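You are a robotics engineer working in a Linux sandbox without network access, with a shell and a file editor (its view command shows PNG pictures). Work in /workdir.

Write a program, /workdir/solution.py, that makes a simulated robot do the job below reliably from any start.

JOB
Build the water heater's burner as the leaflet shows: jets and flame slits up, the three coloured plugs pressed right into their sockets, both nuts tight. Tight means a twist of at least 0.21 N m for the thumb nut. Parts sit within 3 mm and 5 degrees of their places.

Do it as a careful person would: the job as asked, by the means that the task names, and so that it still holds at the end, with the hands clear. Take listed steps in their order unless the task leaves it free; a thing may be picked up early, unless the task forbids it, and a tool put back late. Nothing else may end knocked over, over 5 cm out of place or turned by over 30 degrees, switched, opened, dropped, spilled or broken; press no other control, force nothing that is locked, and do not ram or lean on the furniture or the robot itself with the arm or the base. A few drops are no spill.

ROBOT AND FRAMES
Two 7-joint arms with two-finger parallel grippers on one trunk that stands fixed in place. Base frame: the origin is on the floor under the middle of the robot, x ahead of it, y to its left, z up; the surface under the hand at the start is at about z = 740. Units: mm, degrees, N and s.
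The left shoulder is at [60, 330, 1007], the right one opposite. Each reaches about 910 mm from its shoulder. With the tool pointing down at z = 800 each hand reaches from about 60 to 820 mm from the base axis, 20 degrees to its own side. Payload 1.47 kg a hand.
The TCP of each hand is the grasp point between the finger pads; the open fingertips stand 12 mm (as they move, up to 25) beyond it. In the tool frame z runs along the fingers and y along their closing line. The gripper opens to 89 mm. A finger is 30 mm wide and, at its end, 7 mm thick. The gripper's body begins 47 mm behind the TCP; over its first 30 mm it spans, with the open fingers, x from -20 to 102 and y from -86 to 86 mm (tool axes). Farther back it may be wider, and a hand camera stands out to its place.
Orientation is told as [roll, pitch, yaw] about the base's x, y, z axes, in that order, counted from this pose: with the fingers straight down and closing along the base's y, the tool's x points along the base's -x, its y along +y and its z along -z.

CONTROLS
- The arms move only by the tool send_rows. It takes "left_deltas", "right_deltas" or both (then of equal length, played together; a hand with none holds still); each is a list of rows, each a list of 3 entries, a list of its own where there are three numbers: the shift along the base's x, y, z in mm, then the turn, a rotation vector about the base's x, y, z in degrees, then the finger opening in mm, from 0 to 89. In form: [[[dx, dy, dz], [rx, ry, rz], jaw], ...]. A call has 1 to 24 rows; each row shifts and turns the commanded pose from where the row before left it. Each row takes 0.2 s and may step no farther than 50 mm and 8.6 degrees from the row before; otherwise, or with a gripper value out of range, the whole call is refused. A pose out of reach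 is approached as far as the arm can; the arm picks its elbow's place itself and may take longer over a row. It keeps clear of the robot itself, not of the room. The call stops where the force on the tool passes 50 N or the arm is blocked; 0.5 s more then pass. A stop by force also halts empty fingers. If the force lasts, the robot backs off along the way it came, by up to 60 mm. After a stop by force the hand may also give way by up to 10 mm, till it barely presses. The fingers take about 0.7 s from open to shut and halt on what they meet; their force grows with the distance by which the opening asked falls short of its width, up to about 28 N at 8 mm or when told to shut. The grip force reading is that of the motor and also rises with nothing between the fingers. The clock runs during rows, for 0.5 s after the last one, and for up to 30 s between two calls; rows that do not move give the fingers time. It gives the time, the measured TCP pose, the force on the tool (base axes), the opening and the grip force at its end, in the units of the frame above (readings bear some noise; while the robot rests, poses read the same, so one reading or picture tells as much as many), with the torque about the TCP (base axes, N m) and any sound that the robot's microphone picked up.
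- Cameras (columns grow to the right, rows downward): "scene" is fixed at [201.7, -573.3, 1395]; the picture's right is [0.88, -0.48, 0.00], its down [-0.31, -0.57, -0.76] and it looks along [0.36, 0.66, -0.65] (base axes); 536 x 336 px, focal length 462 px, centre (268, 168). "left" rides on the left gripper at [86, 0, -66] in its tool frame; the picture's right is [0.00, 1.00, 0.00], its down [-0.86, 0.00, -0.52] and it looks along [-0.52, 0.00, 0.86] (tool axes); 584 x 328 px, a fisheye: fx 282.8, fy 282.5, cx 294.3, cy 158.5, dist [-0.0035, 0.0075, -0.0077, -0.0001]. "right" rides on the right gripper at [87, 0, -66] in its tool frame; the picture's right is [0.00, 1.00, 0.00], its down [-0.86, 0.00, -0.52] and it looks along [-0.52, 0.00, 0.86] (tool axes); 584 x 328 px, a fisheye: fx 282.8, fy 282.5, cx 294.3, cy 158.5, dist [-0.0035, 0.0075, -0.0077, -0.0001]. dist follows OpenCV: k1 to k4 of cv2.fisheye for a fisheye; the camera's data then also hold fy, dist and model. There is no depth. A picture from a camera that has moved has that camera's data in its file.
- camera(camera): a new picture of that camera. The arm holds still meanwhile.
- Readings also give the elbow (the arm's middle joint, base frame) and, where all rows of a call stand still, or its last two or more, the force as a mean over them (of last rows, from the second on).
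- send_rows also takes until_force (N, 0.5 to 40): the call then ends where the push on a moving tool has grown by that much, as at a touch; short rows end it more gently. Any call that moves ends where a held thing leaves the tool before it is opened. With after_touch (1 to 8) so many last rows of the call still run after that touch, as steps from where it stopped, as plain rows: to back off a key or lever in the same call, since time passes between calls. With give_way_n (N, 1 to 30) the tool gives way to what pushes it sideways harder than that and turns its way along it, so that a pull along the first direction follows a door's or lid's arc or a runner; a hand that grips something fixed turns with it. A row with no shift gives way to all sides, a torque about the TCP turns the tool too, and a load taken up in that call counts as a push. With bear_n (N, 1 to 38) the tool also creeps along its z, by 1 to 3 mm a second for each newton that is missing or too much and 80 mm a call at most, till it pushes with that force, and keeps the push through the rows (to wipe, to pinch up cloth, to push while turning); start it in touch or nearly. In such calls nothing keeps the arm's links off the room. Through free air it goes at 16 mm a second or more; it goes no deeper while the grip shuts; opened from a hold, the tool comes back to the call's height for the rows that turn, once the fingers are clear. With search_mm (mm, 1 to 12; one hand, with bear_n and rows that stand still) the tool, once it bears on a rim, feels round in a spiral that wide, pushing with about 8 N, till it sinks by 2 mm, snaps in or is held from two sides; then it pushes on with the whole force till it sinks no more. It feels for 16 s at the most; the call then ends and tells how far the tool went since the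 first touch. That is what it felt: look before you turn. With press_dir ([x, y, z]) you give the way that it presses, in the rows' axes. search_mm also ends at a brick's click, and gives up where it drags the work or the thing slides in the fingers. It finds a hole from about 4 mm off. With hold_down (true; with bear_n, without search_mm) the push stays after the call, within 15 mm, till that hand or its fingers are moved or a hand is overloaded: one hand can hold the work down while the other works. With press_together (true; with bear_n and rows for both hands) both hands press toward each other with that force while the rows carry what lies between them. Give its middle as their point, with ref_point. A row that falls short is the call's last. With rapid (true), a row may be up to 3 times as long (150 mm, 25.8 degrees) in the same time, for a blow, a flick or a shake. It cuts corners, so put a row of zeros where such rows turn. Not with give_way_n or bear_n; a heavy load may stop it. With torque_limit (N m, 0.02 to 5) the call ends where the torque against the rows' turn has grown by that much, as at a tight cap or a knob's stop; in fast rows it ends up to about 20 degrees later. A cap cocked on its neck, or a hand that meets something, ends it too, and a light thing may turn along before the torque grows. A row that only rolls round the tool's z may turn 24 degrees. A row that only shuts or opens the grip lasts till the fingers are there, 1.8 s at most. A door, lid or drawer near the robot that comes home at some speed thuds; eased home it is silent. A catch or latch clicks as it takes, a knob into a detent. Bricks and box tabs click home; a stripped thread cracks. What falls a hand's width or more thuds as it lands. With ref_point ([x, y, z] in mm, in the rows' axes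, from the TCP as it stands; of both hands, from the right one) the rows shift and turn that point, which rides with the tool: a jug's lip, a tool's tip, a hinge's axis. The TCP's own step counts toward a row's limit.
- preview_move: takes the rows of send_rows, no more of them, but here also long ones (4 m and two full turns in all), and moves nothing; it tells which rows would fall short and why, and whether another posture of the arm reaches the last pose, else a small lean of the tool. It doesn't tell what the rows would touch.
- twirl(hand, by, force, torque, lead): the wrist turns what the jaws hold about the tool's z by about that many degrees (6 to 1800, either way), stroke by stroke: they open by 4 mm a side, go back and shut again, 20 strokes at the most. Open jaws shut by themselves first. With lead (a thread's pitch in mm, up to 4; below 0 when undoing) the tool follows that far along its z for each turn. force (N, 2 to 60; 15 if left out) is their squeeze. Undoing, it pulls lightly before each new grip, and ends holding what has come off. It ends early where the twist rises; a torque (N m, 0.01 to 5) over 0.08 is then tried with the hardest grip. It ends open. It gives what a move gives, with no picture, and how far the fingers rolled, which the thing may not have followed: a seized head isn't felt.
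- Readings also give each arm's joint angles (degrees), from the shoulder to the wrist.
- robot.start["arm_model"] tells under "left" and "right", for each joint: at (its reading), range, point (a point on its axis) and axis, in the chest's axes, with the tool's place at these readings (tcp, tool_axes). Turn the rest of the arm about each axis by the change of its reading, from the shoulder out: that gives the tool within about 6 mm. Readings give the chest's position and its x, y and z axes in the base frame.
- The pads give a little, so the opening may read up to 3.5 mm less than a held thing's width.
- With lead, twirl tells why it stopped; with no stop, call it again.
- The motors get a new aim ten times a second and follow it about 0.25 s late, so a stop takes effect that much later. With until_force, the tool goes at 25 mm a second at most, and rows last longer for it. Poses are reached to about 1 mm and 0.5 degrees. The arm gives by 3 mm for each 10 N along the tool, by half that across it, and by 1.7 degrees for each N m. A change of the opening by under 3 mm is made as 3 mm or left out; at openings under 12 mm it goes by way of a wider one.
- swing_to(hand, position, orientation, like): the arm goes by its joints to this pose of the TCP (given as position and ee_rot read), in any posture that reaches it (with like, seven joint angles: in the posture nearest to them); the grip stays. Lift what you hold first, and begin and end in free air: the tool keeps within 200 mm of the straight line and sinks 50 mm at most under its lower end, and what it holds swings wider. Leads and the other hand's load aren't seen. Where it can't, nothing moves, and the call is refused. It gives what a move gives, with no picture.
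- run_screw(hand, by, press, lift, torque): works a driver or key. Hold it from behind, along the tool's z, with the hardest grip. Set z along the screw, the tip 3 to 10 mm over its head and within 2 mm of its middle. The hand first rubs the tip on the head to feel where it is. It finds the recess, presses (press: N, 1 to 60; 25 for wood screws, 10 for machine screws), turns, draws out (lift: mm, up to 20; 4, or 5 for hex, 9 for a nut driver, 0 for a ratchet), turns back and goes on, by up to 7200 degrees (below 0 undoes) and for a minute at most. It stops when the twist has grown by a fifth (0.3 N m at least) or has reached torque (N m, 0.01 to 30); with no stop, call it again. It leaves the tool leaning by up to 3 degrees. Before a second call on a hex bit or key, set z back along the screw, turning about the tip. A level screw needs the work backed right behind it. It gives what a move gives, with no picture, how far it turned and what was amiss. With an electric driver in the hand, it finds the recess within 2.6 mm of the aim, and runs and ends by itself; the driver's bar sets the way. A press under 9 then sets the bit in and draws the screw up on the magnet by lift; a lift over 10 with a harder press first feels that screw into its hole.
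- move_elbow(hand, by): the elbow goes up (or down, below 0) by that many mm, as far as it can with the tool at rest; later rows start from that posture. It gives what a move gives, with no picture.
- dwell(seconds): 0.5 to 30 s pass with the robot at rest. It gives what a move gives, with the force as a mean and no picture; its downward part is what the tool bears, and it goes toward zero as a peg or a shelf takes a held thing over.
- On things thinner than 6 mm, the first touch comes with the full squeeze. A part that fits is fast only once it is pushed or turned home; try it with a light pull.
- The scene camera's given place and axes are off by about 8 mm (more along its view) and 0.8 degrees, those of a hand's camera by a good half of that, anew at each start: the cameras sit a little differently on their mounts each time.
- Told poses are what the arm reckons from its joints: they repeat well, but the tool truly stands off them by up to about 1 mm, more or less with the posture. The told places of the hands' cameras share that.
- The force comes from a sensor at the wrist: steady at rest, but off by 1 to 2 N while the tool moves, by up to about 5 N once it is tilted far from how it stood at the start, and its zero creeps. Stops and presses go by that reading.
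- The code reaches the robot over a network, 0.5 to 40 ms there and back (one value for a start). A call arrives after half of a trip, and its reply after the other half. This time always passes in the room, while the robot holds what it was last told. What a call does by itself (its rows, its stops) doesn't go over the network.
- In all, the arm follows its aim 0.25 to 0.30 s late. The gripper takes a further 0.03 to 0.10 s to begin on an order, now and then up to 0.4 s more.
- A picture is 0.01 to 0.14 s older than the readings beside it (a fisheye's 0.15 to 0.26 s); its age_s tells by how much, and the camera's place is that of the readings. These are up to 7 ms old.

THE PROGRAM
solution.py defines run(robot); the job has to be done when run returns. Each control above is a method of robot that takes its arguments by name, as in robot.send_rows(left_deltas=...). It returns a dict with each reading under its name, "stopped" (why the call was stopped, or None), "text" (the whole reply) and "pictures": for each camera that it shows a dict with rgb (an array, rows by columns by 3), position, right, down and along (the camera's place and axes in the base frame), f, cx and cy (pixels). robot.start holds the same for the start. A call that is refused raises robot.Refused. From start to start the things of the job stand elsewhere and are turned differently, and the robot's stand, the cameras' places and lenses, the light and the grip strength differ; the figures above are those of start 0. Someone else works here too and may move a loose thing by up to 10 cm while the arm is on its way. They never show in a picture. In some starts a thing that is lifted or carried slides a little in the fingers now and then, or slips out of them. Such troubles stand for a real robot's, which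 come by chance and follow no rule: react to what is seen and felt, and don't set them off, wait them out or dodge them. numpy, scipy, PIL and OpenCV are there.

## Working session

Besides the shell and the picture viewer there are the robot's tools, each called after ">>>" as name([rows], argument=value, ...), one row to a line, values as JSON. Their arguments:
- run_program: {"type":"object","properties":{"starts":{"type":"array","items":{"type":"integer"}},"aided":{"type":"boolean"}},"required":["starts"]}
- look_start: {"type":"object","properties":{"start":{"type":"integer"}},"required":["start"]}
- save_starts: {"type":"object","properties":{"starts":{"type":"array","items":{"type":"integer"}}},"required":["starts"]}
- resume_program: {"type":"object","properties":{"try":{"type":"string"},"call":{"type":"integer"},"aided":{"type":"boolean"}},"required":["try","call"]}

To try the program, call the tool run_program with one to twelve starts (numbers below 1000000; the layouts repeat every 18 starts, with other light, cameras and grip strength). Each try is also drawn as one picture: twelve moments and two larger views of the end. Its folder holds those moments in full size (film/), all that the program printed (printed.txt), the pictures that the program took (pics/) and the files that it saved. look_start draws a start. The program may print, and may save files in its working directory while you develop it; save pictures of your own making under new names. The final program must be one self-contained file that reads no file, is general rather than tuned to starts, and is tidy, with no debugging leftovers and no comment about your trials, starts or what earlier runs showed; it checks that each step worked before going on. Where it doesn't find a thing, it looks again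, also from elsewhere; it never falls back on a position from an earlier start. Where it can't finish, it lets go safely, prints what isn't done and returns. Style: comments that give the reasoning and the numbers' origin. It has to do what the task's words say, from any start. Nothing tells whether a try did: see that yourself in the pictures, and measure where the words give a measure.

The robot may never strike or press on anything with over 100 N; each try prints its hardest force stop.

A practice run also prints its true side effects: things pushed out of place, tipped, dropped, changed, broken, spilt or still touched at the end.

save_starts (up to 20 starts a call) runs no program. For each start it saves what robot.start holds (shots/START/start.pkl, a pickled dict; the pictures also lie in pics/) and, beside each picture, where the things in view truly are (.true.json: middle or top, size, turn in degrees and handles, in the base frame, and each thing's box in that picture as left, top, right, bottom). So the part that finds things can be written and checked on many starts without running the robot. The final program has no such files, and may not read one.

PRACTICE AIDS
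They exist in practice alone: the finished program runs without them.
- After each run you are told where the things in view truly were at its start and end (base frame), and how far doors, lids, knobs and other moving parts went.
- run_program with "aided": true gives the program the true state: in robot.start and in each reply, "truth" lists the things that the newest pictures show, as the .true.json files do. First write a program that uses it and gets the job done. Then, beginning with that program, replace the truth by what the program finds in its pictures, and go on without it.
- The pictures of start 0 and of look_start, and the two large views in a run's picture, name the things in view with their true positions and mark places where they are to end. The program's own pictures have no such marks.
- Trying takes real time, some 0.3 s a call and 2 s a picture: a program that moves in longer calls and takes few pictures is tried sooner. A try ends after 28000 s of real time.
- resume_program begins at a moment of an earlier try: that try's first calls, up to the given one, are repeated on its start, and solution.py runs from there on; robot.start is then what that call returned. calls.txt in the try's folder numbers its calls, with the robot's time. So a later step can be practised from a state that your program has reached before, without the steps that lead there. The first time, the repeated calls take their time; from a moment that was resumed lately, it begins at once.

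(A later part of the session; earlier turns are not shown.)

View /workdir/runs/002_start1/pics/000_scene.png

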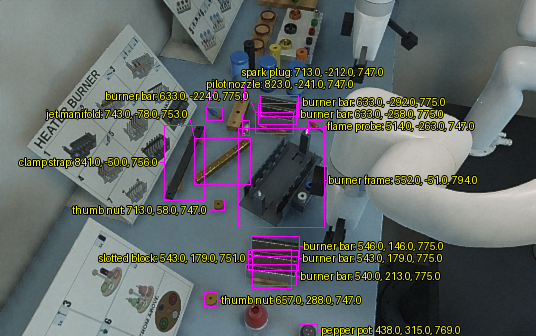

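```bash
cd /workdir; cat > /tmp/lay.py <<'E'
import json,glob,pickle,numpy as np
from PIL import Image
for s in range(18):
    th={}
    for c in ('scene','left','right'):
        for t in json.load(open(f'shots/{s}/pics/000_{c}.true.json'))['things']:
            th[(t['name'],tuple(t['centre']))]=t
    d=pickle.load(open(f'shots/{s}/start.pkl','rb'))
    print('---',s,d['left_position'],d['right_position'],d['pictures']['scene']['position'],d['chest position'])
    for k in sorted(th):
        t=th[k]
        print('  ',t['name'],t['centre'],t['size'],t['yaw'],t['tilt'],t['foot_top_z'],{a:b for a,b in t.items() if a not in('name','centre','size','yaw','tilt','foot_top_z','box')} or '')
for c in ('scene','left','right'):
    ims=[Image.open(f'shots/{s}/pics/000_{c}.png') for s in range(18)]
    w,h=ims[0].size
    for p in range(2):
        M=Image.new('RGB',(w*3,h*3))
        for i in range(9): M.paste(ims[p*9+i],((i%3)*w,(i//3)*h))
        M.save(f'/tmp/m_{c}{p}.png')
E
python3 /tmp/lay.py
```

```text
--- 0 [430.6, 170.3, 1017.6] [361.0, -150.6, 1095.9] [ 201.7 -573.3 1395. ] [0.0, -0.1, 1007.1]
   burner bar [474.0, 246.0, 775.0] [12.0, 110.0, 55.0] -86.0 0 [748.0, 803.0] 
   burner bar [476.0, 212.0, 775.0] [12.0, 110.0, 55.0] -86.0 0 [748.0, 803.0] 
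   burner bar [479.0, 179.0, 775.0] [12.0, 110.0, 55.0] -86.0 0 [748.0, 803.0] 
   burner bar [588.0, -238.0, 775.0] [12.0, 110.0, 55.0] -94.0 0 [748.0, 803.0] 
   burner bar [591.0, -204.0, 775.0] [12.0, 110.0, 55.0] -94.0 0 [748.0, 803.0] 
   burner bar [593.0, -170.0, 775.0] [12.0, 110.0, 55.0] -94.0 0 [748.0, 803.0] 
   burner frame [482.0, -1.0, 794.0] [250.0, 152.0, 107.0] 163.0 0 [740.0, 847.0] 
   clamp strap [791.0, 0.0, 756.0] [250.0, 22.0, 9.0] -90.0 0 [752.0, 761.0] 
   flame probe [493.0, -178.0, 747.0] [15.0, 15.0, 60.0] -73.0 90 [740.0, 755.0] 
   jet manifold [677.0, -31.0, 753.0] [190.0, 18.0, 26.0] -87.0 0 [740.0, 766.0] 
   pilot nozzle [386.0, -179.0, 747.0] [15.0, 15.0, 60.0] 122.0 90 [740.0, 755.0] 
   slotted block [476.0, 212.0, 751.0] [96.0, 80.0, 22.0] -86.0 0 [740.0, 762.0] 
   spark plug [732.0, -26.0, 747.0] [15.0, 15.0, 60.0] 60.0 90 [740.0, 755.0] 
   thumb nut [586.0, 187.0, 747.0] [28.0, 28.0, 14.0] -3.0 0 [740.0, 754.0] 
   thumb nut [685.0, 122.0, 747.0] [28.0, 28.0, 14.0] -138.0 0 [740.0, 754.0] 
   vinegar bottle [498.0, 360.0, 793.0] [48.0, 48.0, 106.0] -90.0 0 [740.0, 846.0] 
--- 1 [434.9, 159.4, 1002.1] [438.4, -248.0, 1008.2] [ 481.8  494.2 1610.3] [-0.0, 0.0, 1006.9]
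   burner bar [540.0, 213.0, 775.0] [12.0, 110.0, 55.0] -85.0 0 [748.0, 803.0] 
   burner bar [543.0, 179.0, 775.0] [12.0, 110.0, 55.0] -85.0 0 [748.0, 803.0] 
   burner bar [546.0, 146.0, 775.0] [12.0, 110.0, 55.0] -85.0 0 [748.0, 803.0] 
   burner bar [633.0, -292.0, 775.0] [12.0, 110.0, 55.0] -90.0 0 [748.0, 803.0] 
   burner bar [633.0, -258.0, 775.0] [12.0, 110.0, 55.0] -90.0 0 [748.0, 803.0] 
   burner bar [633.0, -224.0, 775.0] [12.0, 110.0, 55.0] -90.0 0 [748.0, 803.0] 
   burner frame [552.0, -51.0, 794.0] [250.0, 152.0, 107.0] -109.0 0 [740.0, 847.0] 
   clamp strap [841.0, -50.0, 756.0] [250.0, 22.0, 9.0] -90.0 0 [752.0, 761.0] 
   flame probe [514.0, -263.0, 747.0] [15.0, 15.0, 60.0] 146.0 90 [740.0, 755.0] 
   jet manifold [743.0, -78.0, 753.0] [190.0, 18.0, 26.0] 58.0 0 [740.0, 766.0] 
   pepper pot [438.0, 315.0, 769.0] [32.0, 32.0, 58.0] 90.0 0 [740.0, 798.0] 
   pilot nozzle [823.0, -241.0, 747.0] [15.0, 15.0, 60.0] 150.0 90 [740.0, 755.0] 
   slotted block [543.0, 179.0, 751.0] [96.0, 80.0, 22.0] -85.0 0 [740.0, 762.0] 
   spark plug [713.0, -212.0, 747.0] [15.0, 15.0, 60.0] 90.0 90 [740.0, 755.0] 
   thumb nut [657.0, 288.0, 747.0] [28.0, 28.0, 14.0] 1.0 0 [740.0, 754.0] 
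   thumb nut [713.0, 58.0, 747.0] [28.0, 28.0, 14.0] -78.0 0 [740.0, 754.0] 
--- 2 [495.9, 84.2, 1053.0] [502.1, -255.9, 995.2] [ 311.2  543.2 1388.2] [-0.3, 0.0, 1007.0]
   burner bar [491.0, -244.0, 775.0] [12.0, 110.0, 55.0] -69.0 0 [748.0, 803.0] 
   burner bar [503.0, -276.0, 775.0] [12.0, 110.0, 55.0] -69.0 0 [748.0, 803.0] 
   burner bar [506.0, 125.0, 775.0] [12.0, 110.0, 55.0] -86.0 0 [748.0, 803.0] 
   burner bar [508.0, 91.0, 775.0] [12.0, 110.0, 55.0] -86.0 0 [748.0, 803.0] 
   burner bar [510.0, 57.0, 775.0] [12.0, 110.0, 55.0] -86.0 0 [748.0, 803.0] 
   burner bar [515.0, -308.0, 775.0] [12.0, 110.0, 55.0] -69.0 0 [748.0, 803.0] 
   burner frame [485.0, -97.0, 794.0] [250.0, 152.0, 107.0] -173.0 0 [740.0, 847.0] 
   clamp strap [792.0, -39.0, 756.0] [250.0, 22.0, 9.0] -86.0 0 [752.0, 761.0] 
   filter housing [553.0, -400.0, 793.0] [57.0, 57.0, 106.0] 90.0 0 [740.0, 846.0] 
   flame probe [729.0, -169.0, 747.0] [15.0, 15.0, 60.0] 118.0 90 [740.0, 755.0] 
   jet manifold [669.0, -28.0, 753.0] [190.0, 18.0, 26.0] -101.0 0 [740.0, 766.0] 
   pilot nozzle [630.0, -321.0, 747.0] [15.0, 15.0, 60.0] 72.0 90 [740.0, 755.0] 
   slotted block [503.0, -276.0, 751.0] [96.0, 80.0, 22.0] -69.0 0 [740.0, 762.0] 
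   spark plug [779.0, -276.0, 747.0] [15.0, 15.0, 60.0] 175.0 90 [740.0, 755.0] 
   thumb nut [608.0, 55.0, 747.0] [28.0, 28.0, 14.0] -53.0 0 [740.0, 754.0] 
   thumb nut [619.0, 119.0, 747.0] [28.0, 28.0, 14.0] 140.0 0 [740.0, 754.0] 
--- 3 [411.1, 212.9, 1059.9] [436.8, -152.5, 1040.4] [ 429.2  667.4 1485.9] [-0.2, -0.0, 1006.9]
   burner bar [528.0, -118.0, 775.0] [12.0, 110.0, 55.0] -78.0 0 [748.0, 803.0] 
   burner bar [535.0, -151.0, 775.0] [12.0, 110.0, 55.0] -78.0 0 [748.0, 803.0] 
   burner bar [536.0, 297.0, 775.0] [12.0, 110.0, 55.0] -72.0 0 [748.0, 803.0] 
   burner bar [542.0, -184.0, 775.0] [12.0, 110.0, 55.0] -78.0 0 [748.0, 803.0] 
   burner bar [546.0, 265.0, 775.0] [12.0, 110.0, 55.0] -72.0 0 [748.0, 803.0] 
   burner bar [556.0, 232.0, 775.0] [12.0, 110.0, 55.0] -72.0 0 [748.0, 803.0] 
   burner frame [502.0, 25.0, 794.0] [250.0, 152.0, 107.0] 8.0 0 [740.0, 847.0] 
   clamp strap [786.0, 58.0, 756.0] [250.0, 22.0, 9.0] -95.0 0 [752.0, 761.0] 
   filter housing [553.0, -300.0, 793.0] [57.0, 57.0, 106.0] 90.0 0 [740.0, 846.0] 
   flame probe [683.0, 58.0, 747.0] [15.0, 15.0, 60.0] 132.0 90 [740.0, 755.0] 
   jet manifold [730.0, 50.0, 753.0] [190.0, 18.0, 26.0] -90.0 0 [740.0, 766.0] 
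   pilot nozzle [685.0, -52.0, 747.0] [15.0, 15.0, 60.0] 89.0 90 [740.0, 755.0] 
   slotted block [535.0, -151.0, 751.0] [96.0, 80.0, 22.0] -78.0 0 [740.0, 762.0] 
   spark plug [644.0, -146.0, 747.0] [15.0, 15.0, 60.0] -142.0 90 [740.0, 755.0] 
   thumb nut [721.0, 206.0, 747.0] [28.0, 28.0, 14.0] -66.0 0 [740.0, 754.0] 
   thumb nut [795.0, 306.0, 747.0] [28.0, 28.0, 14.0] -2.0 0 [740.0, 754.0] 
--- 4 [461.2, 33.3, 995.6] [402.0, -344.6, 1072.5] [ 303.9 -845.9 1453.5] [0.2, 0.1, 1007.0]
   burner bar [445.0, 24.0, 775.0] [12.0, 110.0, 55.0] -115.0 0 [748.0, 803.0] 
   burner bar [459.0, 55.0, 775.0] [12.0, 110.0, 55.0] -115.0 0 [748.0, 803.0] 
   burner bar [474.0, 86.0, 775.0] [12.0, 110.0, 55.0] -115.0 0 [748.0, 803.0] 
   burner bar [596.0, -440.0, 775.0] [12.0, 110.0, 55.0] -90.0 0 [748.0, 803.0] 
   burner bar [596.0, -406.0, 775.0] [12.0, 110.0, 55.0] -90.0 0 [748.0, 803.0] 
   burner bar [596.0, -372.0, 775.0] [12.0, 110.0, 55.0] -90.0 0 [748.0, 803.0] 
   burner frame [517.0, -166.0, 794.0] [250.0, 152.0, 107.0] 18.0 0 [740.0, 847.0] 
   clamp strap [807.0, -147.0, 756.0] [250.0, 22.0, 9.0] -89.0 0 [752.0, 761.0] 
   flame probe [761.0, -379.0, 747.0] [15.0, 15.0, 60.0] 106.0 90 [740.0, 755.0] 
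   jet manifold [735.0, -141.0, 753.0] [190.0, 18.0, 26.0] -94.0 0 [740.0, 766.0] 
   pilot nozzle [769.0, -309.0, 747.0] [15.0, 15.0, 60.0] -8.0 90 [740.0, 755.0] 
   slotted block [459.0, 55.0, 751.0] [96.0, 80.0, 22.0] -115.0 0 [740.0, 762.0] 
   spark plug [857.0, -390.0, 747.0] [15.0, 15.0, 60.0] 146.0 90 [740.0, 755.0] 
   thumb nut [615.0, 86.0, 747.0] [28.0, 28.0, 14.0] 53.0 0 [740.0, 754.0] 
   thumb nut [702.0, 27.0, 747.0] [28.0, 28.0, 14.0] 86.0 0 [740.0, 754.0] 
   vinegar bottle [498.0, 210.0, 793.0] [48.0, 48.0, 106.0] -90.0 0 [740.0, 846.0] 
--- 5 [447.4, 118.3, 1040.9] [403.7, -227.1, 1101.1] [ 384.2  620.4 1345.1] [0.1, -0.1, 1007.1]
   burner bar [413.0, 90.0, 775.0] [12.0, 110.0, 55.0] -117.0 0 [748.0, 803.0] 
   burner bar [429.0, 120.0, 775.0] [12.0, 110.0, 55.0] -117.0 0 [748.0, 803.0] 
   burner bar [437.0, -272.0, 775.0] [12.0, 110.0, 55.0] -87.0 0 [748.0, 803.0] 
   burner bar [438.0, -306.0, 775.0] [12.0, 110.0, 55.0] -87.0 0 [748.0, 803.0] 
   burner bar [440.0, -340.0, 775.0] [12.0, 110.0, 55.0] -87.0 0 [748.0, 803.0] 
   burner bar [444.0, 151.0, 775.0] [12.0, 110.0, 55.0] -117.0 0 [748.0, 803.0] 
   burner frame [428.0, -113.0, 794.0] [250.0, 152.0, 107.0] 22.0 0 [740.0, 847.0] 
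   clamp strap [731.0, -173.0, 756.0] [250.0, 22.0, 9.0] -90.0 0 [752.0, 761.0] 
   flame probe [631.0, -24.0, 747.0] [15.0, 15.0, 60.0] 104.0 90 [740.0, 755.0] 
   jet manifold [679.0, -95.0, 753.0] [190.0, 18.0, 26.0] -91.0 0 [740.0, 766.0] 
   pilot nozzle [609.0, -92.0, 747.0] [15.0, 15.0, 60.0] 77.0 90 [740.0, 755.0] 
   slotted block [429.0, 120.0, 751.0] [96.0, 80.0, 22.0] -117.0 0 [740.0, 762.0] 
   spark plug [641.0, -220.0, 747.0] [15.0, 15.0, 60.0] 11.0 90 [740.0, 755.0] 
   thumb nut [577.0, 83.0, 747.0] [28.0, 28.0, 14.0] 162.0 0 [740.0, 754.0] 
   thumb nut [688.0, 155.0, 747.0] [28.0, 28.0, 14.0] 124.0 0 [740.0, 754.0] 
   vinegar bottle [448.0, 260.0, 793.0] [48.0, 48.0, 106.0] -90.0 0 [740.0, 846.0] 
--- 6 [401.4, 231.2, 1069.2] [439.1, -145.9, 996.5] [  63.7  891.5 1621.9] [-0.2, 0.1, 1007.1]
   burner bar [481.0, -110.0, 775.0] [12.0, 110.0, 55.0] -85.0 0 [748.0, 803.0] 
   burner bar [484.0, -144.0, 775.0] [12.0, 110.0, 55.0] -85.0 0 [748.0, 803.0] 
   burner bar [487.0, -178.0, 775.0] [12.0, 110.0, 55.0] -85.0 0 [748.0, 803.0] 
   burner bar [521.0, 288.0, 775.0] [12.0, 110.0, 55.0] -88.0 0 [748.0, 803.0] 
   burner bar [523.0, 254.0, 775.0] [12.0, 110.0, 55.0] -88.0 0 [748.0, 803.0] 
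   burner bar [524.0, 220.0, 775.0] [12.0, 110.0, 55.0] -88.0 0 [748.0, 803.0] 
   burner frame [573.0, 56.0, 794.0] [250.0, 152.0, 107.0] -89.0 0 [740.0, 847.0] 
   clamp strap [741.0, 105.0, 756.0] [250.0, 22.0, 9.0] -88.0 0 [752.0, 761.0] 
   filter housing [503.0, -300.0, 793.0] [57.0, 57.0, 106.0] 90.0 0 [740.0, 846.0] 
   flame probe [596.0, -200.0, 747.0] [15.0, 15.0, 60.0] -98.0 90 [740.0, 755.0] 
   jet manifold [686.0, 46.0, 753.0] [190.0, 18.0, 26.0] -93.0 0 [740.0, 766.0] 
   pilot nozzle [797.0, -169.0, 747.0] [15.0, 15.0, 60.0] 161.0 90 [740.0, 755.0] 
   slotted block [484.0, -144.0, 751.0] [96.0, 80.0, 22.0] -85.0 0 [740.0, 762.0] 
   spark plug [716.0, -140.0, 747.0] [15.0, 15.0, 60.0] -50.0 90 [740.0, 755.0] 
   thumb nut [643.0, 263.0, 747.0] [28.0, 28.0, 14.0] 37.0 0 [740.0, 754.0] 
   thumb nut [709.0, 279.0, 747.0] [28.0, 28.0, 14.0] -149.0 0 [740.0, 754.0] 
--- 7 [419.6, 195.7, 1056.1] [429.2, -172.6, 1014.1] [ 174.3  682.3 1378.1] [0.2, 0.0, 1007.1]
   burner bar [479.0, -222.0, 775.0] [12.0, 110.0, 55.0] -91.0 0 [748.0, 803.0] 
   burner bar [479.0, -188.0, 775.0] [12.0, 110.0, 55.0] -91.0 0 [748.0, 803.0] 
   burner bar [480.0, -154.0, 775.0] [12.0, 110.0, 55.0] -91.0 0 [748.0, 803.0] 
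   burner bar [490.0, 235.0, 775.0] [12.0, 110.0, 55.0] -117.0 0 [748.0, 803.0] 
   burner bar [506.0, 265.0, 775.0] [12.0, 110.0, 55.0] -117.0 0 [748.0, 803.0] 
   burner bar [521.0, 296.0, 775.0] [12.0, 110.0, 55.0] -117.0 0 [748.0, 803.0] 
   burner frame [525.0, 51.0, 794.0] [250.0, 152.0, 107.0] -85.0 0 [740.0, 847.0] 
   clamp strap [734.0, 54.0, 756.0] [250.0, 22.0, 9.0] -89.0 0 [752.0, 761.0] 
   filter housing [503.0, -300.0, 793.0] [57.0, 57.0, 106.0] 90.0 0 [740.0, 846.0] 
   flame probe [625.0, -244.0, 747.0] [15.0, 15.0, 60.0] 4.0 90 [740.0, 755.0] 
   jet manifold [657.0, 77.0, 753.0] [190.0, 18.0, 26.0] -78.0 0 [740.0, 766.0] 
   pilot nozzle [731.0, -123.0, 747.0] [15.0, 15.0, 60.0] -53.0 90 [740.0, 755.0] 
   slotted block [479.0, -188.0, 751.0] [96.0, 80.0, 22.0] -91.0 0 [740.0, 762.0] 
   spark plug [748.0, -215.0, 747.0] [15.0, 15.0, 60.0] -38.0 90 [740.0, 755.0] 
   thumb nut [605.0, 255.0, 747.0] [28.0, 28.0, 14.0] 87.0 0 [740.0, 754.0] 
   thumb nut [730.0, 253.0, 747.0] [28.0, 28.0, 14.0] 88.0 0 [740.0, 754.0] 
--- 8 [433.2, 161.9, 1027.0] [425.4, -182.8, 1082.7] [ 432.7 -766.8 1358.3] [-0.0, 0.1, 1007.0]
   burner bar [465.0, 229.0, 775.0] [12.0, 110.0, 55.0] -84.0 0 [748.0, 803.0] 
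   burner bar [469.0, 196.0, 775.0] [12.0, 110.0, 55.0] -84.0 0 [748.0, 803.0] 
   burner bar [472.0, 162.0, 775.0] [12.0, 110.0, 55.0] -84.0 0 [748.0, 803.0] 
   burner bar [545.0, -327.0, 775.0] [12.0, 110.0, 55.0] -92.0 0 [748.0, 803.0] 
   burner bar [546.0, -293.0, 775.0] [12.0, 110.0, 55.0] -92.0 0 [748.0, 803.0] 
   burner bar [547.0, -259.0, 775.0] [12.0, 110.0, 55.0] -92.0 0 [748.0, 803.0] 
   burner frame [469.0, -94.0, 794.0] [250.0, 152.0, 107.0] -173.0 0 [740.0, 847.0] 
   clamp strap [734.0, -39.0, 756.0] [250.0, 22.0, 9.0] -94.0 0 [752.0, 761.0] 
   flame probe [721.0, -264.0, 747.0] [15.0, 15.0, 60.0] 149.0 90 [740.0, 755.0] 
   jet manifold [644.0, -32.0, 753.0] [190.0, 18.0, 26.0] -87.0 0 [740.0, 766.0] 
   pilot nozzle [464.0, -232.0, 747.0] [15.0, 15.0, 60.0] -79.0 90 [740.0, 755.0] 
   slotted block [469.0, 196.0, 751.0] [96.0, 80.0, 22.0] -84.0 0 [740.0, 762.0] 
   spark plug [676.0, -187.0, 747.0] [15.0, 15.0, 60.0] -73.0 90 [740.0, 755.0] 
   thumb nut [589.0, 109.0, 747.0] [28.0, 28.0, 14.0] 90.0 0 [740.0, 754.0] 
   thumb nut [674.0, 182.0, 747.0] [28.0, 28.0, 14.0] -30.0 0 [740.0, 754.0] 
   vinegar bottle [448.0, 310.0, 793.0] [48.0, 48.0, 106.0] -90.0 0 [740.0, 846.0] 
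--- 9 [388.7, 559.2, 1090.4] [408.0, -219.1, 1080.3] [ 134.8  504.6 1691.8] [-0.2, 0.0, 1006.9]
   burner bar [543.0, 111.0, 775.0] [12.0, 110.0, 55.0] -116.0 0 [748.0, 803.0] 
   burner bar [558.0, 141.0, 775.0] [12.0, 110.0, 55.0] -116.0 0 [748.0, 803.0] 
   burner bar [573.0, 171.0, 775.0] [12.0, 110.0, 55.0] -116.0 0 [748.0, 803.0] 
   burner bar [587.0, -385.0, 775.0] [12.0, 110.0, 55.0] -97.0 0 [748.0, 803.0] 
   burner bar [591.0, -351.0, 775.0] [12.0, 110.0, 55.0] -97.0 0 [748.0, 803.0] 
   burner bar [595.0, -318.0, 775.0] [12.0, 110.0, 55.0] -97.0 0 [748.0, 803.0] 
   burner frame [605.0, -100.0, 794.0] [250.0, 152.0, 107.0] -90.0 0 [740.0, 847.0] 
   clamp strap [782.0, -75.0, 756.0] [250.0, 22.0, 9.0] -94.0 0 [752.0, 761.0] 
   cruet handle [593.0, 425.0, 826.0] [32.0, 32.0, 162.0] 90.0 0 [745.0, 907.0] 
   cruet stand [448.0, 425.0, 756.0] [190.0, 160.0, 32.0] -90.0 0 [740.0, 772.0] 
   flame probe [784.0, -354.0, 747.0] [15.0, 15.0, 60.0] 177.0 90 [740.0, 755.0] 
   jet manifold [717.0, -104.0, 753.0] [190.0, 18.0, 26.0] -91.0 0 [740.0, 766.0] 
   pilot nozzle [624.0, -257.0, 747.0] [15.0, 15.0, 60.0] 175.0 90 [740.0, 755.0] 
   spark plug [799.0, -251.0, 747.0] [15.0, 15.0, 60.0] -55.0 90 [740.0, 755.0] 
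   thumb nut [664.0, 62.0, 747.0] [28.0, 28.0, 14.0] -173.0 0 [740.0, 754.0] 
   thumb nut [698.0, 120.0, 747.0] [28.0, 28.0, 14.0] -55.0 0 [740.0, 754.0] 
--- 10 [373.2, 117.4, 1077.1] [406.0, -222.1, 1038.2] [ 336.5  565.4 1396. ] [-0.0, 0.0, 1007.0]
   burner bar [507.0, 131.0, 775.0] [12.0, 110.0, 55.0] -119.0 0 [748.0, 803.0] 
   burner bar [523.0, 161.0, 775.0] [12.0, 110.0, 55.0] -119.0 0 [748.0, 803.0] 
   burner bar [540.0, 191.0, 775.0] [12.0, 110.0, 55.0] -119.0 0 [748.0, 803.0] 
   burner bar [572.0, -282.0, 775.0] [12.0, 110.0, 55.0] -91.0 0 [748.0, 803.0] 
   burner bar [573.0, -248.0, 775.0] [12.0, 110.0, 55.0] -91.0 0 [748.0, 803.0] 
   burner bar [573.0, -214.0, 775.0] [12.0, 110.0, 55.0] -91.0 0 [748.0, 803.0] 
   burner frame [605.0, -50.0, 794.0] [250.0, 152.0, 107.0] -90.0 0 [740.0, 847.0] 
   clamp strap [800.0, -26.0, 756.0] [250.0, 22.0, 9.0] -91.0 0 [752.0, 761.0] 
   filter housing [553.0, -400.0, 793.0] [57.0, 57.0, 106.0] 90.0 0 [740.0, 846.0] 
   flame probe [610.0, -345.0, 747.0] [15.0, 15.0, 60.0] 89.0 90 [740.0, 755.0] 
   jet manifold [744.0, -48.0, 753.0] [190.0, 18.0, 26.0] -85.0 0 [740.0, 766.0] 
   pilot nozzle [485.0, -67.0, 747.0] [15.0, 15.0, 60.0] 21.0 90 [740.0, 755.0] 
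   slotted block [573.0, -248.0, 751.0] [96.0, 80.0, 22.0] -91.0 0 [740.0, 762.0] 
   spark plug [662.0, -324.0, 747.0] [15.0, 15.0, 60.0] -90.0 90 [740.0, 755.0] 
   thumb nut [706.0, 126.0, 747.0] [28.0, 28.0, 14.0] -127.0 0 [740.0, 754.0] 
   thumb nut [755.0, 199.0, 747.0] [28.0, 28.0, 14.0] 145.0 0 [740.0, 754.0] 
--- 11 [420.1, 195.4, 1033.8] [342.6, -614.1, 992.7] [ 366.6  625.7 1374.5] [-0.1, 0.1, 1007.0]
   burner bar [517.0, -217.0, 775.0] [12.0, 110.0, 55.0] -63.0 0 [748.0, 803.0] 
   burner bar [532.0, -247.0, 775.0] [12.0, 110.0, 55.0] -63.0 0 [748.0, 803.0] 
   burner bar [537.0, 118.0, 775.0] [12.0, 110.0, 55.0] -90.0 0 [748.0, 803.0] 
   burner bar [538.0, 152.0, 775.0] [12.0, 110.0, 55.0] -90.0 0 [748.0, 803.0] 
   burner bar [538.0, 186.0, 775.0] [12.0, 110.0, 55.0] -90.0 0 [748.0, 803.0] 
   burner bar [547.0, -277.0, 775.0] [12.0, 110.0, 55.0] -63.0 0 [748.0, 803.0] 
   burner frame [456.0, -40.0, 794.0] [250.0, 152.0, 107.0] -28.0 0 [740.0, 847.0] 
   clamp strap [741.0, -50.0, 756.0] [250.0, 22.0, 9.0] -90.0 0 [752.0, 761.0] 
   flame probe [741.0, -254.0, 747.0] [15.0, 15.0, 60.0] -67.0 90 [740.0, 755.0] 
   jet manifold [641.0, 19.0, 753.0] [190.0, 18.0, 26.0] -88.0 0 [740.0, 766.0] 
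   pilot nozzle [691.0, -130.0, 747.0] [15.0, 15.0, 60.0] -43.0 90 [740.0, 755.0] 
   resin cartridge [503.0, -479.0, 787.0] [36.0, 36.0, 95.0] 90.0 0 [740.0, 835.0] 
   spark plug [655.0, -175.0, 747.0] [15.0, 15.0, 60.0] 137.0 90 [740.0, 755.0] 
   thumb nut [498.0, 243.0, 747.0] [28.0, 28.0, 14.0] 126.0 0 [740.0, 754.0] 
   thumb nut [566.0, 257.0, 747.0] [28.0, 28.0, 14.0] 50.0 0 [740.0, 754.0] 
   vinegar bottle [448.0, 310.0, 793.0] [48.0, 48.0, 106.0] -90.0 0 [740.0, 846.0] 
--- 12 [418.8, 197.2, 1062.9] [450.8, -106.4, 1020.6] [ 367.8  713.6 1379.4] [0.1, -0.0, 1006.9]
   burner bar [520.0, -184.0, 775.0] [12.0, 110.0, 55.0] -96.0 0 [748.0, 803.0] 
   burner bar [523.0, -150.0, 775.0] [12.0, 110.0, 55.0] -96.0 0 [748.0, 803.0] 
   burner bar [526.0, 230.0, 775.0] [12.0, 110.0, 55.0] -101.0 0 [748.0, 803.0] 
   burner bar [527.0, -116.0, 775.0] [12.0, 110.0, 55.0] -96.0 0 [748.0, 803.0] 
   burner bar [532.0, 263.0, 775.0] [12.0, 110.0, 55.0] -101.0 0 [748.0, 803.0] 
   burner bar [539.0, 297.0, 775.0] [12.0, 110.0, 55.0] -101.0 0 [748.0, 803.0] 
   burner frame [555.0, 50.0, 794.0] [250.0, 152.0, 107.0] -90.0 0 [740.0, 847.0] 
   clamp strap [739.0, 72.0, 756.0] [250.0, 22.0, 9.0] -88.0 0 [752.0, 761.0] 
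   filter housing [503.0, -300.0, 793.0] [57.0, 57.0, 106.0] 90.0 0 [740.0, 846.0] 
   flame probe [714.0, -210.0, 747.0] [15.0, 15.0, 60.0] 31.0 90 [740.0, 755.0] 
   jet manifold [682.0, 54.0, 753.0] [190.0, 18.0, 26.0] -89.0 0 [740.0, 766.0] 
   pilot nozzle [384.0, -27.0, 747.0] [15.0, 15.0, 60.0] -46.0 90 [740.0, 755.0] 
   slotted block [523.0, -150.0, 751.0] [96.0, 80.0, 22.0] -96.0 0 [740.0, 762.0] 
   spark plug [757.0, -92.0, 748.0] [15.0, 15.0, 60.0] 159.0 103 [734.0, 763.0] 
   thumb nut [637.0, 264.0, 747.0] [28.0, 28.0, 14.0] 80.0 0 [740.0, 754.0] 
   thumb nut [710.0, 290.0, 747.0] [28.0, 28.0, 14.0] -73.0 0 [740.0, 754.0] 
--- 13 [437.7, 150.5, 1063.0] [427.0, -177.8, 999.4] [ 269.8 -776.6 1417. ] [-0.1, -0.0, 1007.0]
   burner bar [416.0, -143.0, 775.0] [12.0, 110.0, 55.0] -88.0 0 [748.0, 803.0] 
   burner bar [417.0, -177.0, 775.0] [12.0, 110.0, 55.0] -88.0 0 [748.0, 803.0] 
   burner bar [418.0, -211.0, 775.0] [12.0, 110.0, 55.0] -88.0 0 [748.0, 803.0] 
   burner bar [422.0, 141.0, 775.0] [12.0, 110.0, 55.0] -102.0 0 [748.0, 803.0] 
   burner bar [429.0, 174.0, 775.0] [12.0, 110.0, 55.0] -102.0 0 [748.0, 803.0] 
   burner bar [436.0, 208.0, 775.0] [12.0, 110.0, 55.0] -102.0 0 [748.0, 803.0] 
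   burner frame [571.0, -44.0, 794.0] [250.0, 152.0, 107.0] -86.0 0 [740.0, 847.0] 
   clamp strap [743.0, -5.0, 756.0] [250.0, 22.0, 9.0] -85.0 0 [752.0, 761.0] 
   filter housing [503.0, -400.0, 793.0] [57.0, 57.0, 106.0] 90.0 0 [740.0, 846.0] 
   flame probe [741.0, -213.0, 747.0] [15.0, 15.0, 60.0] 34.0 90 [740.0, 755.0] 
   jet manifold [680.0, -50.0, 753.0] [190.0, 18.0, 26.0] -90.0 0 [740.0, 766.0] 
   pilot nozzle [684.0, -254.0, 747.0] [15.0, 15.0, 60.0] -90.0 90 [740.0, 755.0] 
   slotted block [417.0, -177.0, 751.0] [96.0, 80.0, 22.0] -88.0 0 [740.0, 762.0] 
   spark plug [764.0, -320.0, 747.0] [15.0, 15.0, 60.0] 56.0 90 [740.0, 755.0] 
   thumb nut [561.0, 138.0, 747.0] [28.0, 28.0, 14.0] 67.0 0 [740.0, 754.0] 
   thumb nut [700.0, 178.0, 747.0] [28.0, 28.0, 14.0] 115.0 0 [740.0, 754.0] 
--- 14 [492.4, 206.2, 997.3] [412.5, -210.1, 1022.9] [ 394.3 -712.7 1465.5] [-0.0, 0.1, 1007.1]
   burner bar [398.0, 123.0, 775.0] [12.0, 110.0, 55.0] -105.0 0 [748.0, 803.0] 
   burner bar [406.0, 156.0, 775.0] [12.0, 110.0, 55.0] -105.0 0 [748.0, 803.0] 
   burner bar [415.0, 189.0, 775.0] [12.0, 110.0, 55.0] -105.0 0 [748.0, 803.0] 
   burner bar [532.0, -262.0, 775.0] [12.0, 110.0, 55.0] -74.0 0 [748.0, 803.0] 
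   burner bar [541.0, -295.0, 775.0] [12.0, 110.0, 55.0] -74.0 0 [748.0, 803.0] 
   burner bar [551.0, -327.0, 775.0] [12.0, 110.0, 55.0] -74.0 0 [748.0, 803.0] 
   burner frame [555.0, -50.0, 794.0] [250.0, 152.0, 107.0] -90.0 0 [740.0, 847.0] 
   clamp strap [741.0, 2.0, 756.0] [250.0, 22.0, 9.0] -89.0 0 [752.0, 761.0] 
   flame probe [390.0, -276.0, 747.0] [15.0, 15.0, 60.0] 125.0 90 [740.0, 755.0] 
   jet manifold [673.0, -49.0, 753.0] [190.0, 18.0, 26.0] -94.0 0 [740.0, 766.0] 
   pilot nozzle [370.0, -54.0, 747.0] [15.0, 15.0, 60.0] -122.0 90 [740.0, 755.0] 
   slotted block [406.0, 156.0, 751.0] [96.0, 80.0, 22.0] -105.0 0 [740.0, 762.0] 
   spark plug [705.0, -239.0, 747.0] [15.0, 15.0, 60.0] 62.0 90 [740.0, 755.0] 
   thumb nut [512.0, 204.0, 747.0] [28.0, 28.0, 14.0] 85.0 0 [740.0, 754.0] 
   thumb nut [602.0, 116.0, 747.0] [28.0, 28.0, 14.0] 104.0 0 [740.0, 754.0] 
   vinegar bottle [448.0, 310.0, 793.0] [48.0, 48.0, 106.0] -90.0 0 [740.0, 846.0] 
--- 15 [405.6, 222.9, 1085.3] [592.5, -246.8, 998.9] [ 109.9 -338.8 1493.2] [0.2, 0.1, 1007.3]
   burner bar [539.0, -121.0, 775.0] [12.0, 110.0, 55.0] -87.0 0 [748.0, 803.0] 
   burner bar [541.0, -155.0, 775.0] [12.0, 110.0, 55.0] -87.0 0 [748.0, 803.0] 
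   burner bar [542.0, -188.0, 775.0] [12.0, 110.0, 55.0] -87.0 0 [748.0, 803.0] 
   burner bar [557.0, 293.0, 775.0] [12.0, 110.0, 55.0] -81.0 0 [748.0, 803.0] 
   burner bar [562.0, 259.0, 775.0] [12.0, 110.0, 55.0] -81.0 0 [748.0, 803.0] 
   burner bar [567.0, 226.0, 775.0] [12.0, 110.0, 55.0] -81.0 0 [748.0, 803.0] 
   burner frame [555.0, 50.0, 794.0] [250.0, 152.0, 107.0] -90.0 0 [740.0, 847.0] 
   clamp strap [740.0, 37.0, 756.0] [250.0, 22.0, 9.0] -90.0 0 [752.0, 761.0] 
   filter housing [503.0, -300.0, 793.0] [57.0, 57.0, 106.0] 90.0 0 [740.0, 846.0] 
   filter housing [593.0, -300.0, 793.0] [57.0, 57.0, 106.0] 90.0 0 [740.0, 846.0] 
   flame probe [384.0, -219.0, 747.0] [15.0, 15.0, 60.0] 41.0 90 [740.0, 755.0] 
   jet manifold [371.0, 39.0, 753.0] [190.0, 18.0, 26.0] -104.0 0 [740.0, 766.0] 
   pilot nozzle [680.0, 94.0, 747.0] [15.0, 15.0, 60.0] 25.0 90 [740.0, 755.0] 
   spark plug [683.0, -102.0, 747.0] [15.0, 15.0, 60.0] -46.0 90 [740.0, 755.0] 
   thumb nut [674.0, 212.0, 747.0] [28.0, 28.0, 14.0] -42.0 0 [740.0, 754.0] 
   thumb nut [733.0, 214.0, 747.0] [28.0, 28.0, 14.0] 128.0 0 [740.0, 754.0] 
--- 16 [444.2, 132.6, 993.2] [529.5, -248.5, 994.1] [ 241.   568.6 1347.4] [0.1, 0.0, 1007.0]
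   burner bar [515.0, 111.0, 775.0] [12.0, 110.0, 55.0] -95.0 0 [748.0, 803.0] 
   burner bar [518.0, 145.0, 775.0] [12.0, 110.0, 55.0] -95.0 0 [748.0, 803.0] 
   burner bar [521.0, 179.0, 775.0] [12.0, 110.0, 55.0] -95.0 0 [748.0, 803.0] 
   burner bar [533.0, -292.0, 775.0] [12.0, 110.0, 55.0] -90.0 0 [748.0, 803.0] 
   burner bar [533.0, -258.0, 775.0] [12.0, 110.0, 55.0] -90.0 0 [748.0, 803.0] 
   burner bar [533.0, -224.0, 775.0] [12.0, 110.0, 55.0] -90.0 0 [748.0, 803.0] 
   burner frame [555.0, -50.0, 794.0] [250.0, 152.0, 107.0] -90.0 0 [740.0, 847.0] 
   clamp strap [758.0, -29.0, 756.0] [250.0, 22.0, 9.0] -92.0 0 [752.0, 761.0] 
   filter housing [503.0, -400.0, 793.0] [57.0, 57.0, 106.0] 90.0 0 [740.0, 846.0] 
   flame probe [721.0, -214.0, 747.0] [15.0, 15.0, 60.0] 102.0 90 [740.0, 755.0] 
   jet manifold [680.0, -45.0, 753.0] [190.0, 18.0, 26.0] -99.0 0 [740.0, 766.0] 
   pilot nozzle [400.0, -276.0, 747.0] [15.0, 15.0, 60.0] 84.0 90 [740.0, 755.0] 
   slotted block [533.0, -258.0, 751.0] [96.0, 80.0, 22.0] -90.0 0 [740.0, 762.0] 
   spark plug [628.0, -324.0, 747.0] [15.0, 15.0, 60.0] 122.0 90 [740.0, 755.0] 
   thumb nut [696.0, 98.0, 747.0] [28.0, 28.0, 14.0] 111.0 0 [740.0, 754.0] 
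   thumb nut [749.0, 129.0, 747.0] [28.0, 28.0, 14.0] 80.0 0 [740.0, 754.0] 
--- 17 [384.9, 70.9, 1063.3] [400.7, -230.9, 1096.8] [ 297.9  550.  1388. ] [0.1, 0.2, 1007.0]
   burner bar [464.0, 122.0, 775.0] [12.0, 110.0, 55.0] -68.0 0 [748.0, 803.0] 
   burner bar [477.0, 90.0, 775.0] [12.0, 110.0, 55.0] -68.0 0 [748.0, 803.0] 
   burner bar [490.0, 59.0, 775.0] [12.0, 110.0, 55.0] -68.0 0 [748.0, 803.0] 
   burner bar [533.0, -342.0, 775.0] [12.0, 110.0, 55.0] -90.0 0 [748.0, 803.0] 
   burner bar [533.0, -308.0, 775.0] [12.0, 110.0, 55.0] -90.0 0 [748.0, 803.0] 
   burner bar [533.0, -274.0, 775.0] [12.0, 110.0, 55.0] -90.0 0 [748.0, 803.0] 
   burner frame [506.0, -114.0, 794.0] [250.0, 152.0, 107.0] -94.0 0 [740.0, 847.0] 
   clamp strap [729.0, -88.0, 756.0] [250.0, 22.0, 9.0] -89.0 0 [752.0, 761.0] 
   flame probe [725.0, -383.0, 747.0] [15.0, 15.0, 60.0] -110.0 90 [740.0, 755.0] 
   jet manifold [674.0, -83.0, 753.0] [190.0, 18.0, 26.0] -94.0 0 [740.0, 766.0] 
   pilot nozzle [401.0, -332.0, 747.0] [15.0, 15.0, 60.0] 154.0 90 [740.0, 755.0] 
   slotted block [477.0, 90.0, 751.0] [96.0, 80.0, 22.0] -68.0 0 [740.0, 762.0] 
   spark plug [734.0, -292.0, 747.0] [15.0, 15.0, 60.0] 154.0 90 [740.0, 755.0] 
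   thumb nut [618.0, 138.0, 747.0] [28.0, 28.0, 14.0] 123.0 0 [740.0, 754.0] 
   thumb nut [646.0, 72.0, 747.0] [28.0, 28.0, 14.0] 109.0 0 [740.0, 754.0] 
   vinegar bottle [448.0, 260.0, 793.0] [48.0, 48.0, 106.0] -90.0 0 [740.0, 846.0] 
```

View /tmp/m_scene0.png

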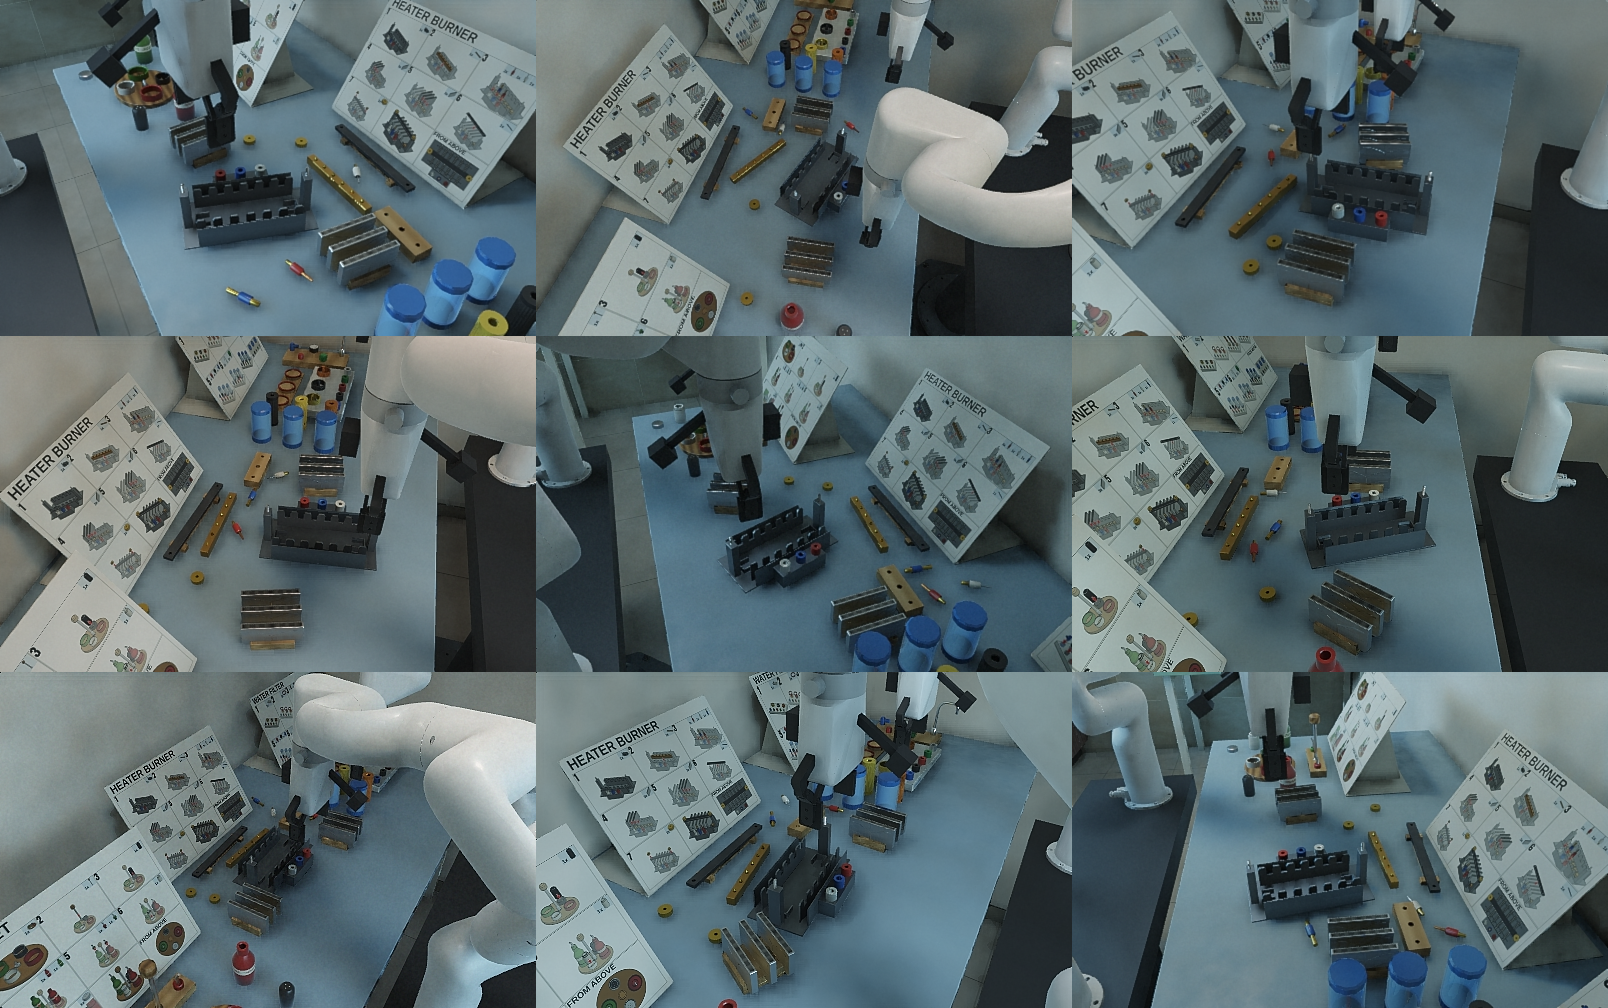

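```bash
mkdir -p /workdir/dev; cd /workdir; cat > dev/lib0.py <<'E'
import numpy as np, pickle
from scipy.spatial.transform import Rotation as Rot
R0=np.diag([-1.,1,-1])
def R_of(rpy): return Rot.from_euler('xyz',rpy,degrees=True).as_matrix()@R0
class Arm:
    def __init__(s,robot,name):
        s.r=robot;s.n=name;s.take(robot.start);s.jaw=89
    def take(s,rep):
        s.rep=rep
        s.p=np.array(rep[s.n+'_position'],float);s.R=R_of(rep[s.n+'_ee_rot'])
    def go(s,p,R=None,jaw=None,step=45,**kw):
        if jaw is not None: s.jaw=jaw
        R=s.R if R is None else R
        d=np.array(p,float)-s.p; w=Rot.from_matrix(R@s.R.T).as_rotvec(degrees=True)
        n=max(1,int(np.ceil(max(np.linalg.norm(d)/step,np.linalg.norm(w)/8))))
        k=n
        while k>0:
            m=min(24,k);k-=m
            rep=s.r.send_rows(**{s.n+'_deltas':[[list(d/n),list(w/n),s.jaw]]*m},**kw)
            s.take(rep)
            if rep['stopped']: print('STOP',rep['stopped']);break
        return rep
    def cam_at(s,c,R):
        return s.go(np.array(c)-R@np.array([86,0,-66.]),R)
    def pic(s):
        return s.r.camera(camera=s.n)
E
cat dev/lib0.py > solution.py; cat >> solution.py <<'E'
def run(robot):
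    L=Arm(robot,'left');A=Arm(robot,'right')
    rep=L.go([400,400,1080]);print(rep['text'],rep.keys(),rep['pictures'].keys())
    for c,p in (([720,0,1050],-25),([770,-90,1010],-25),([770,90,1010],-25),([770,0,930],-25),([770,-100,930],-25),([770,100,930],-25)):
        rep=A.cam_at(c,R_of([0,p,0]));print(rep['text'])
        r=A.pic()
    print(r['text'])
    A.go([600,0,1050],R_of([0,0,0]))
    for c,p,y in (([482,0,1020],25,0),([400,0,960],0,0),([482,-90,960],0,73),([520,90,960],0,-107),([680,-30,900],25,0),([440,-180,900],25,0),([560,-200,930],20,0)):
        rep=A.cam_at(c,R_of([0,p,y]));print(rep['text'])
        r=A.pic()
E
```

```text
(no output)
```

>>> run_program(starts=[0], aided=true)

```text
start 0: the program ran to its end; ended at 23 s after 28 calls; force stops 0; side effects: none; picture: runs/003_start0/film.png
truly, at the start (base frame, mm): burner frame middle [482.0, -1.0, 794.0], turned 163.0 degrees; jet manifold middle [677.0, -31.0, 753.0], turned -87.0 degrees; burner bar middle [474.0, 246.0, 775.0], turned -86.0 degrees; burner bar middle [476.0, 212.0, 775.0], turned -86.0 degrees; burner bar middle [479.0, 179.0, 775.0], turned -86.0 degrees; burner bar middle [593.0, -170.0, 775.0], turned -94.0 degrees; burner bar middle [591.0, -204.0, 775.0], turned -94.0 degrees; burner bar middle [588.0, -238.0, 775.0], turned -94.0 degrees; clamp strap middle [791.0, 0.0, 756.0], turned -90.0 degrees; thumb nut middle [586.0, 187.0, 747.0], turned -3.0 degrees; thumb nut middle [685.0, 122.0, 747.0], turned -138.0 degrees; pilot nozzle middle [386.0, -179.0, 747.0], turned 122.0 degrees; spark plug middle [732.0, -26.0, 747.0], turned 60.0 degrees; flame probe middle [493.0, -178.0, 747.0], turned -73.0 degrees; slotted block middle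 [476.0, 212.0, 751.0], turned -86.0 degrees; vinegar bottle middle [498.0, 360.0, 793.0], turned -90.0 degrees
truly, at the end (base frame, mm): burner frame middle [482.0, -1.0, 794.0], turned 163.0 degrees; jet manifold middle [677.0, -31.0, 753.0], turned -87.0 degrees; burner bar middle [474.0, 246.0, 775.0], turned -86.0 degrees; burner bar middle [476.0, 212.0, 775.0], turned -86.0 degrees; burner bar middle [479.0, 179.0, 775.0], turned -86.0 degrees; burner bar middle [581.0, -224.0, 775.0], turned -50.0 degrees; burner bar middle [605.0, -248.0, 775.0], turned -50.0 degrees; burner bar middle [627.0, -274.0, 775.0], turned -50.0 degrees; clamp strap middle [791.0, 0.0, 756.0], turned -90.0 degrees; thumb nut middle [586.0, 187.0, 747.0], turned -3.0 degrees; thumb nut middle [685.0, 122.0, 747.0], turned -138.0 degrees; pilot nozzle middle [386.0, -179.0, 747.0], turned 122.0 degrees; spark plug middle [732.0, -26.0, 747.0], turned 60.0 degrees; flame probe middle [493.0, -178.0, 747.0], turned -73.0 degrees; slotted block middle [606.0, -248.0, 751.0], turned -50.0 degrees; probe block middle [698.0, -200.0, 751.0], turned -90.0 degrees
0.0, -0.1, 1007.1]
chest axes: [[1.0, 0.0, 0.0001], [0.0, 1.0, 0.0], [-0.0001, 0.0, 1.0]]
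t: 20.2
left_position: [399.6, 400.2, 1080.0]
left_ee_rot: [0.1, 0.0, -0.1]
left_ft_force: [-0.1, 0.0, 0.1]
left_ft_torque: [0.01, -0.02, 0.01]
left_grip_width: 88.7
left_gripper_force: 0.1
left_joint angles: [34.3, -32.5, -33.8, 122.2, -17.5, 85.9, -173.9]
left_elbow: [-23.0, 422.1, 1277.9]
right_position: [633.4, -20.6, 842.7]
right_ee_rot: [4.1, 14.3, 32.9]
right_ft_force: [-0.7, 0.2, 0.0]
right_ft_torque: [-0.02, -0.11, 0.0]
right_grip_width: 88.7
right_gripper_force: 0.1
right_joint angles: [17.4, 82.6, 96.0, 19.8, -87.5, 112.8, -173.4]
right_elbow: [320.9, -194.0, 1050.0]
right hand out of reach, approached as far as the arm can: row 6 (row 6: joint 7 at its end (1 is at the shoulder); short by 8.0 mm and 2.0 degrees)
right joints allow a turn about the tool's z of: [350.0, 0.0]
chest position: [0.0, 0.0, 1007.1]
chest axes: [[1.0, 0.0, 0.0], [0.0, 1.0, 0.0], [0.0, 0.0, 1.0]]
t: 22.2
left_position: [399.6, 400.1, 1080.0]
left_ee_rot: [0.1, 0.0, -0.1]
left_ft_force: [-0.1, 0.0, 0.2]
left_ft_torque: [-0.01, -0.02, 0.0]
left_grip_width: 88.7
left_gripper_force: 0.2
left_joint angles: [34.3, -32.5, -33.8, 122.2, -17.5, 85.9, -173.9]
left_elbow: [-23.0, 422.1, 1277.9]
right_position: [490.2, -180.0, 804.2]
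right_ee_rot: [0.2, 24.9, -0.1]
right_ft_force: [-0.7, 0.3, 0.0]
right_ft_torque: [0.02, -0.04, -0.03]
right_grip_width: 88.7
right_gripper_force: 0.1
right_joint angles: [-41.2, 99.6, 102.8, 99.1, -74.7, 116.5, -115.9]
right_elbow: [311.9, -483.2, 968.9]
right joints allow a turn about the tool's z of: [330.0, -60.0]
chest position: [0.0, -0.1, 1007.1]
chest axes: [[1.0, -0.0002, 0.0], [0.0002, 1.0, 0.0], [0.0, 0.0, 1.0]]
t: 23.4
left_position: [399.8, 400.0, 1079.9]
left_ee_rot: [0.1, 0.0, -0.1]
left_ft_force: [0.0, 0.2, 0.0]
left_ft_torque: [-0.02, 0.0, 0.0]
left_grip_width: 88.7
left_gripper_force: 0.1
left_joint angles: [34.3, -32.5, -33.8, 122.2, -17.5, 85.9, -173.9]
left_elbow: [-23.0, 422.1, 1277.9]
right_position: [618.5, -200.6, 837.7]
right_ee_rot: [0.0, 20.4, 0.0]
right_ft_force: [0.0, -0.2, -0.6]
right_ft_torque: [0.02, 0.02, -0.01]
right_grip_width: 88.7
right_gripper_force: 0.0
right_joint angles: [-25.5, 89.6, 103.5, 65.8, -80.7, 117.6, -135.1]
right_elbow: [345.9, -409.9, 1021.0]
right joints allow a turn about the tool's z of: [310.0, -40.0]
chest position: [0.1, -0.1, 1007.1]
chest axes: [[1.0, 0.0, -0.0001], [0.0, 1.0, 0.0], [0.0001, 0.0, 1.0]]
```

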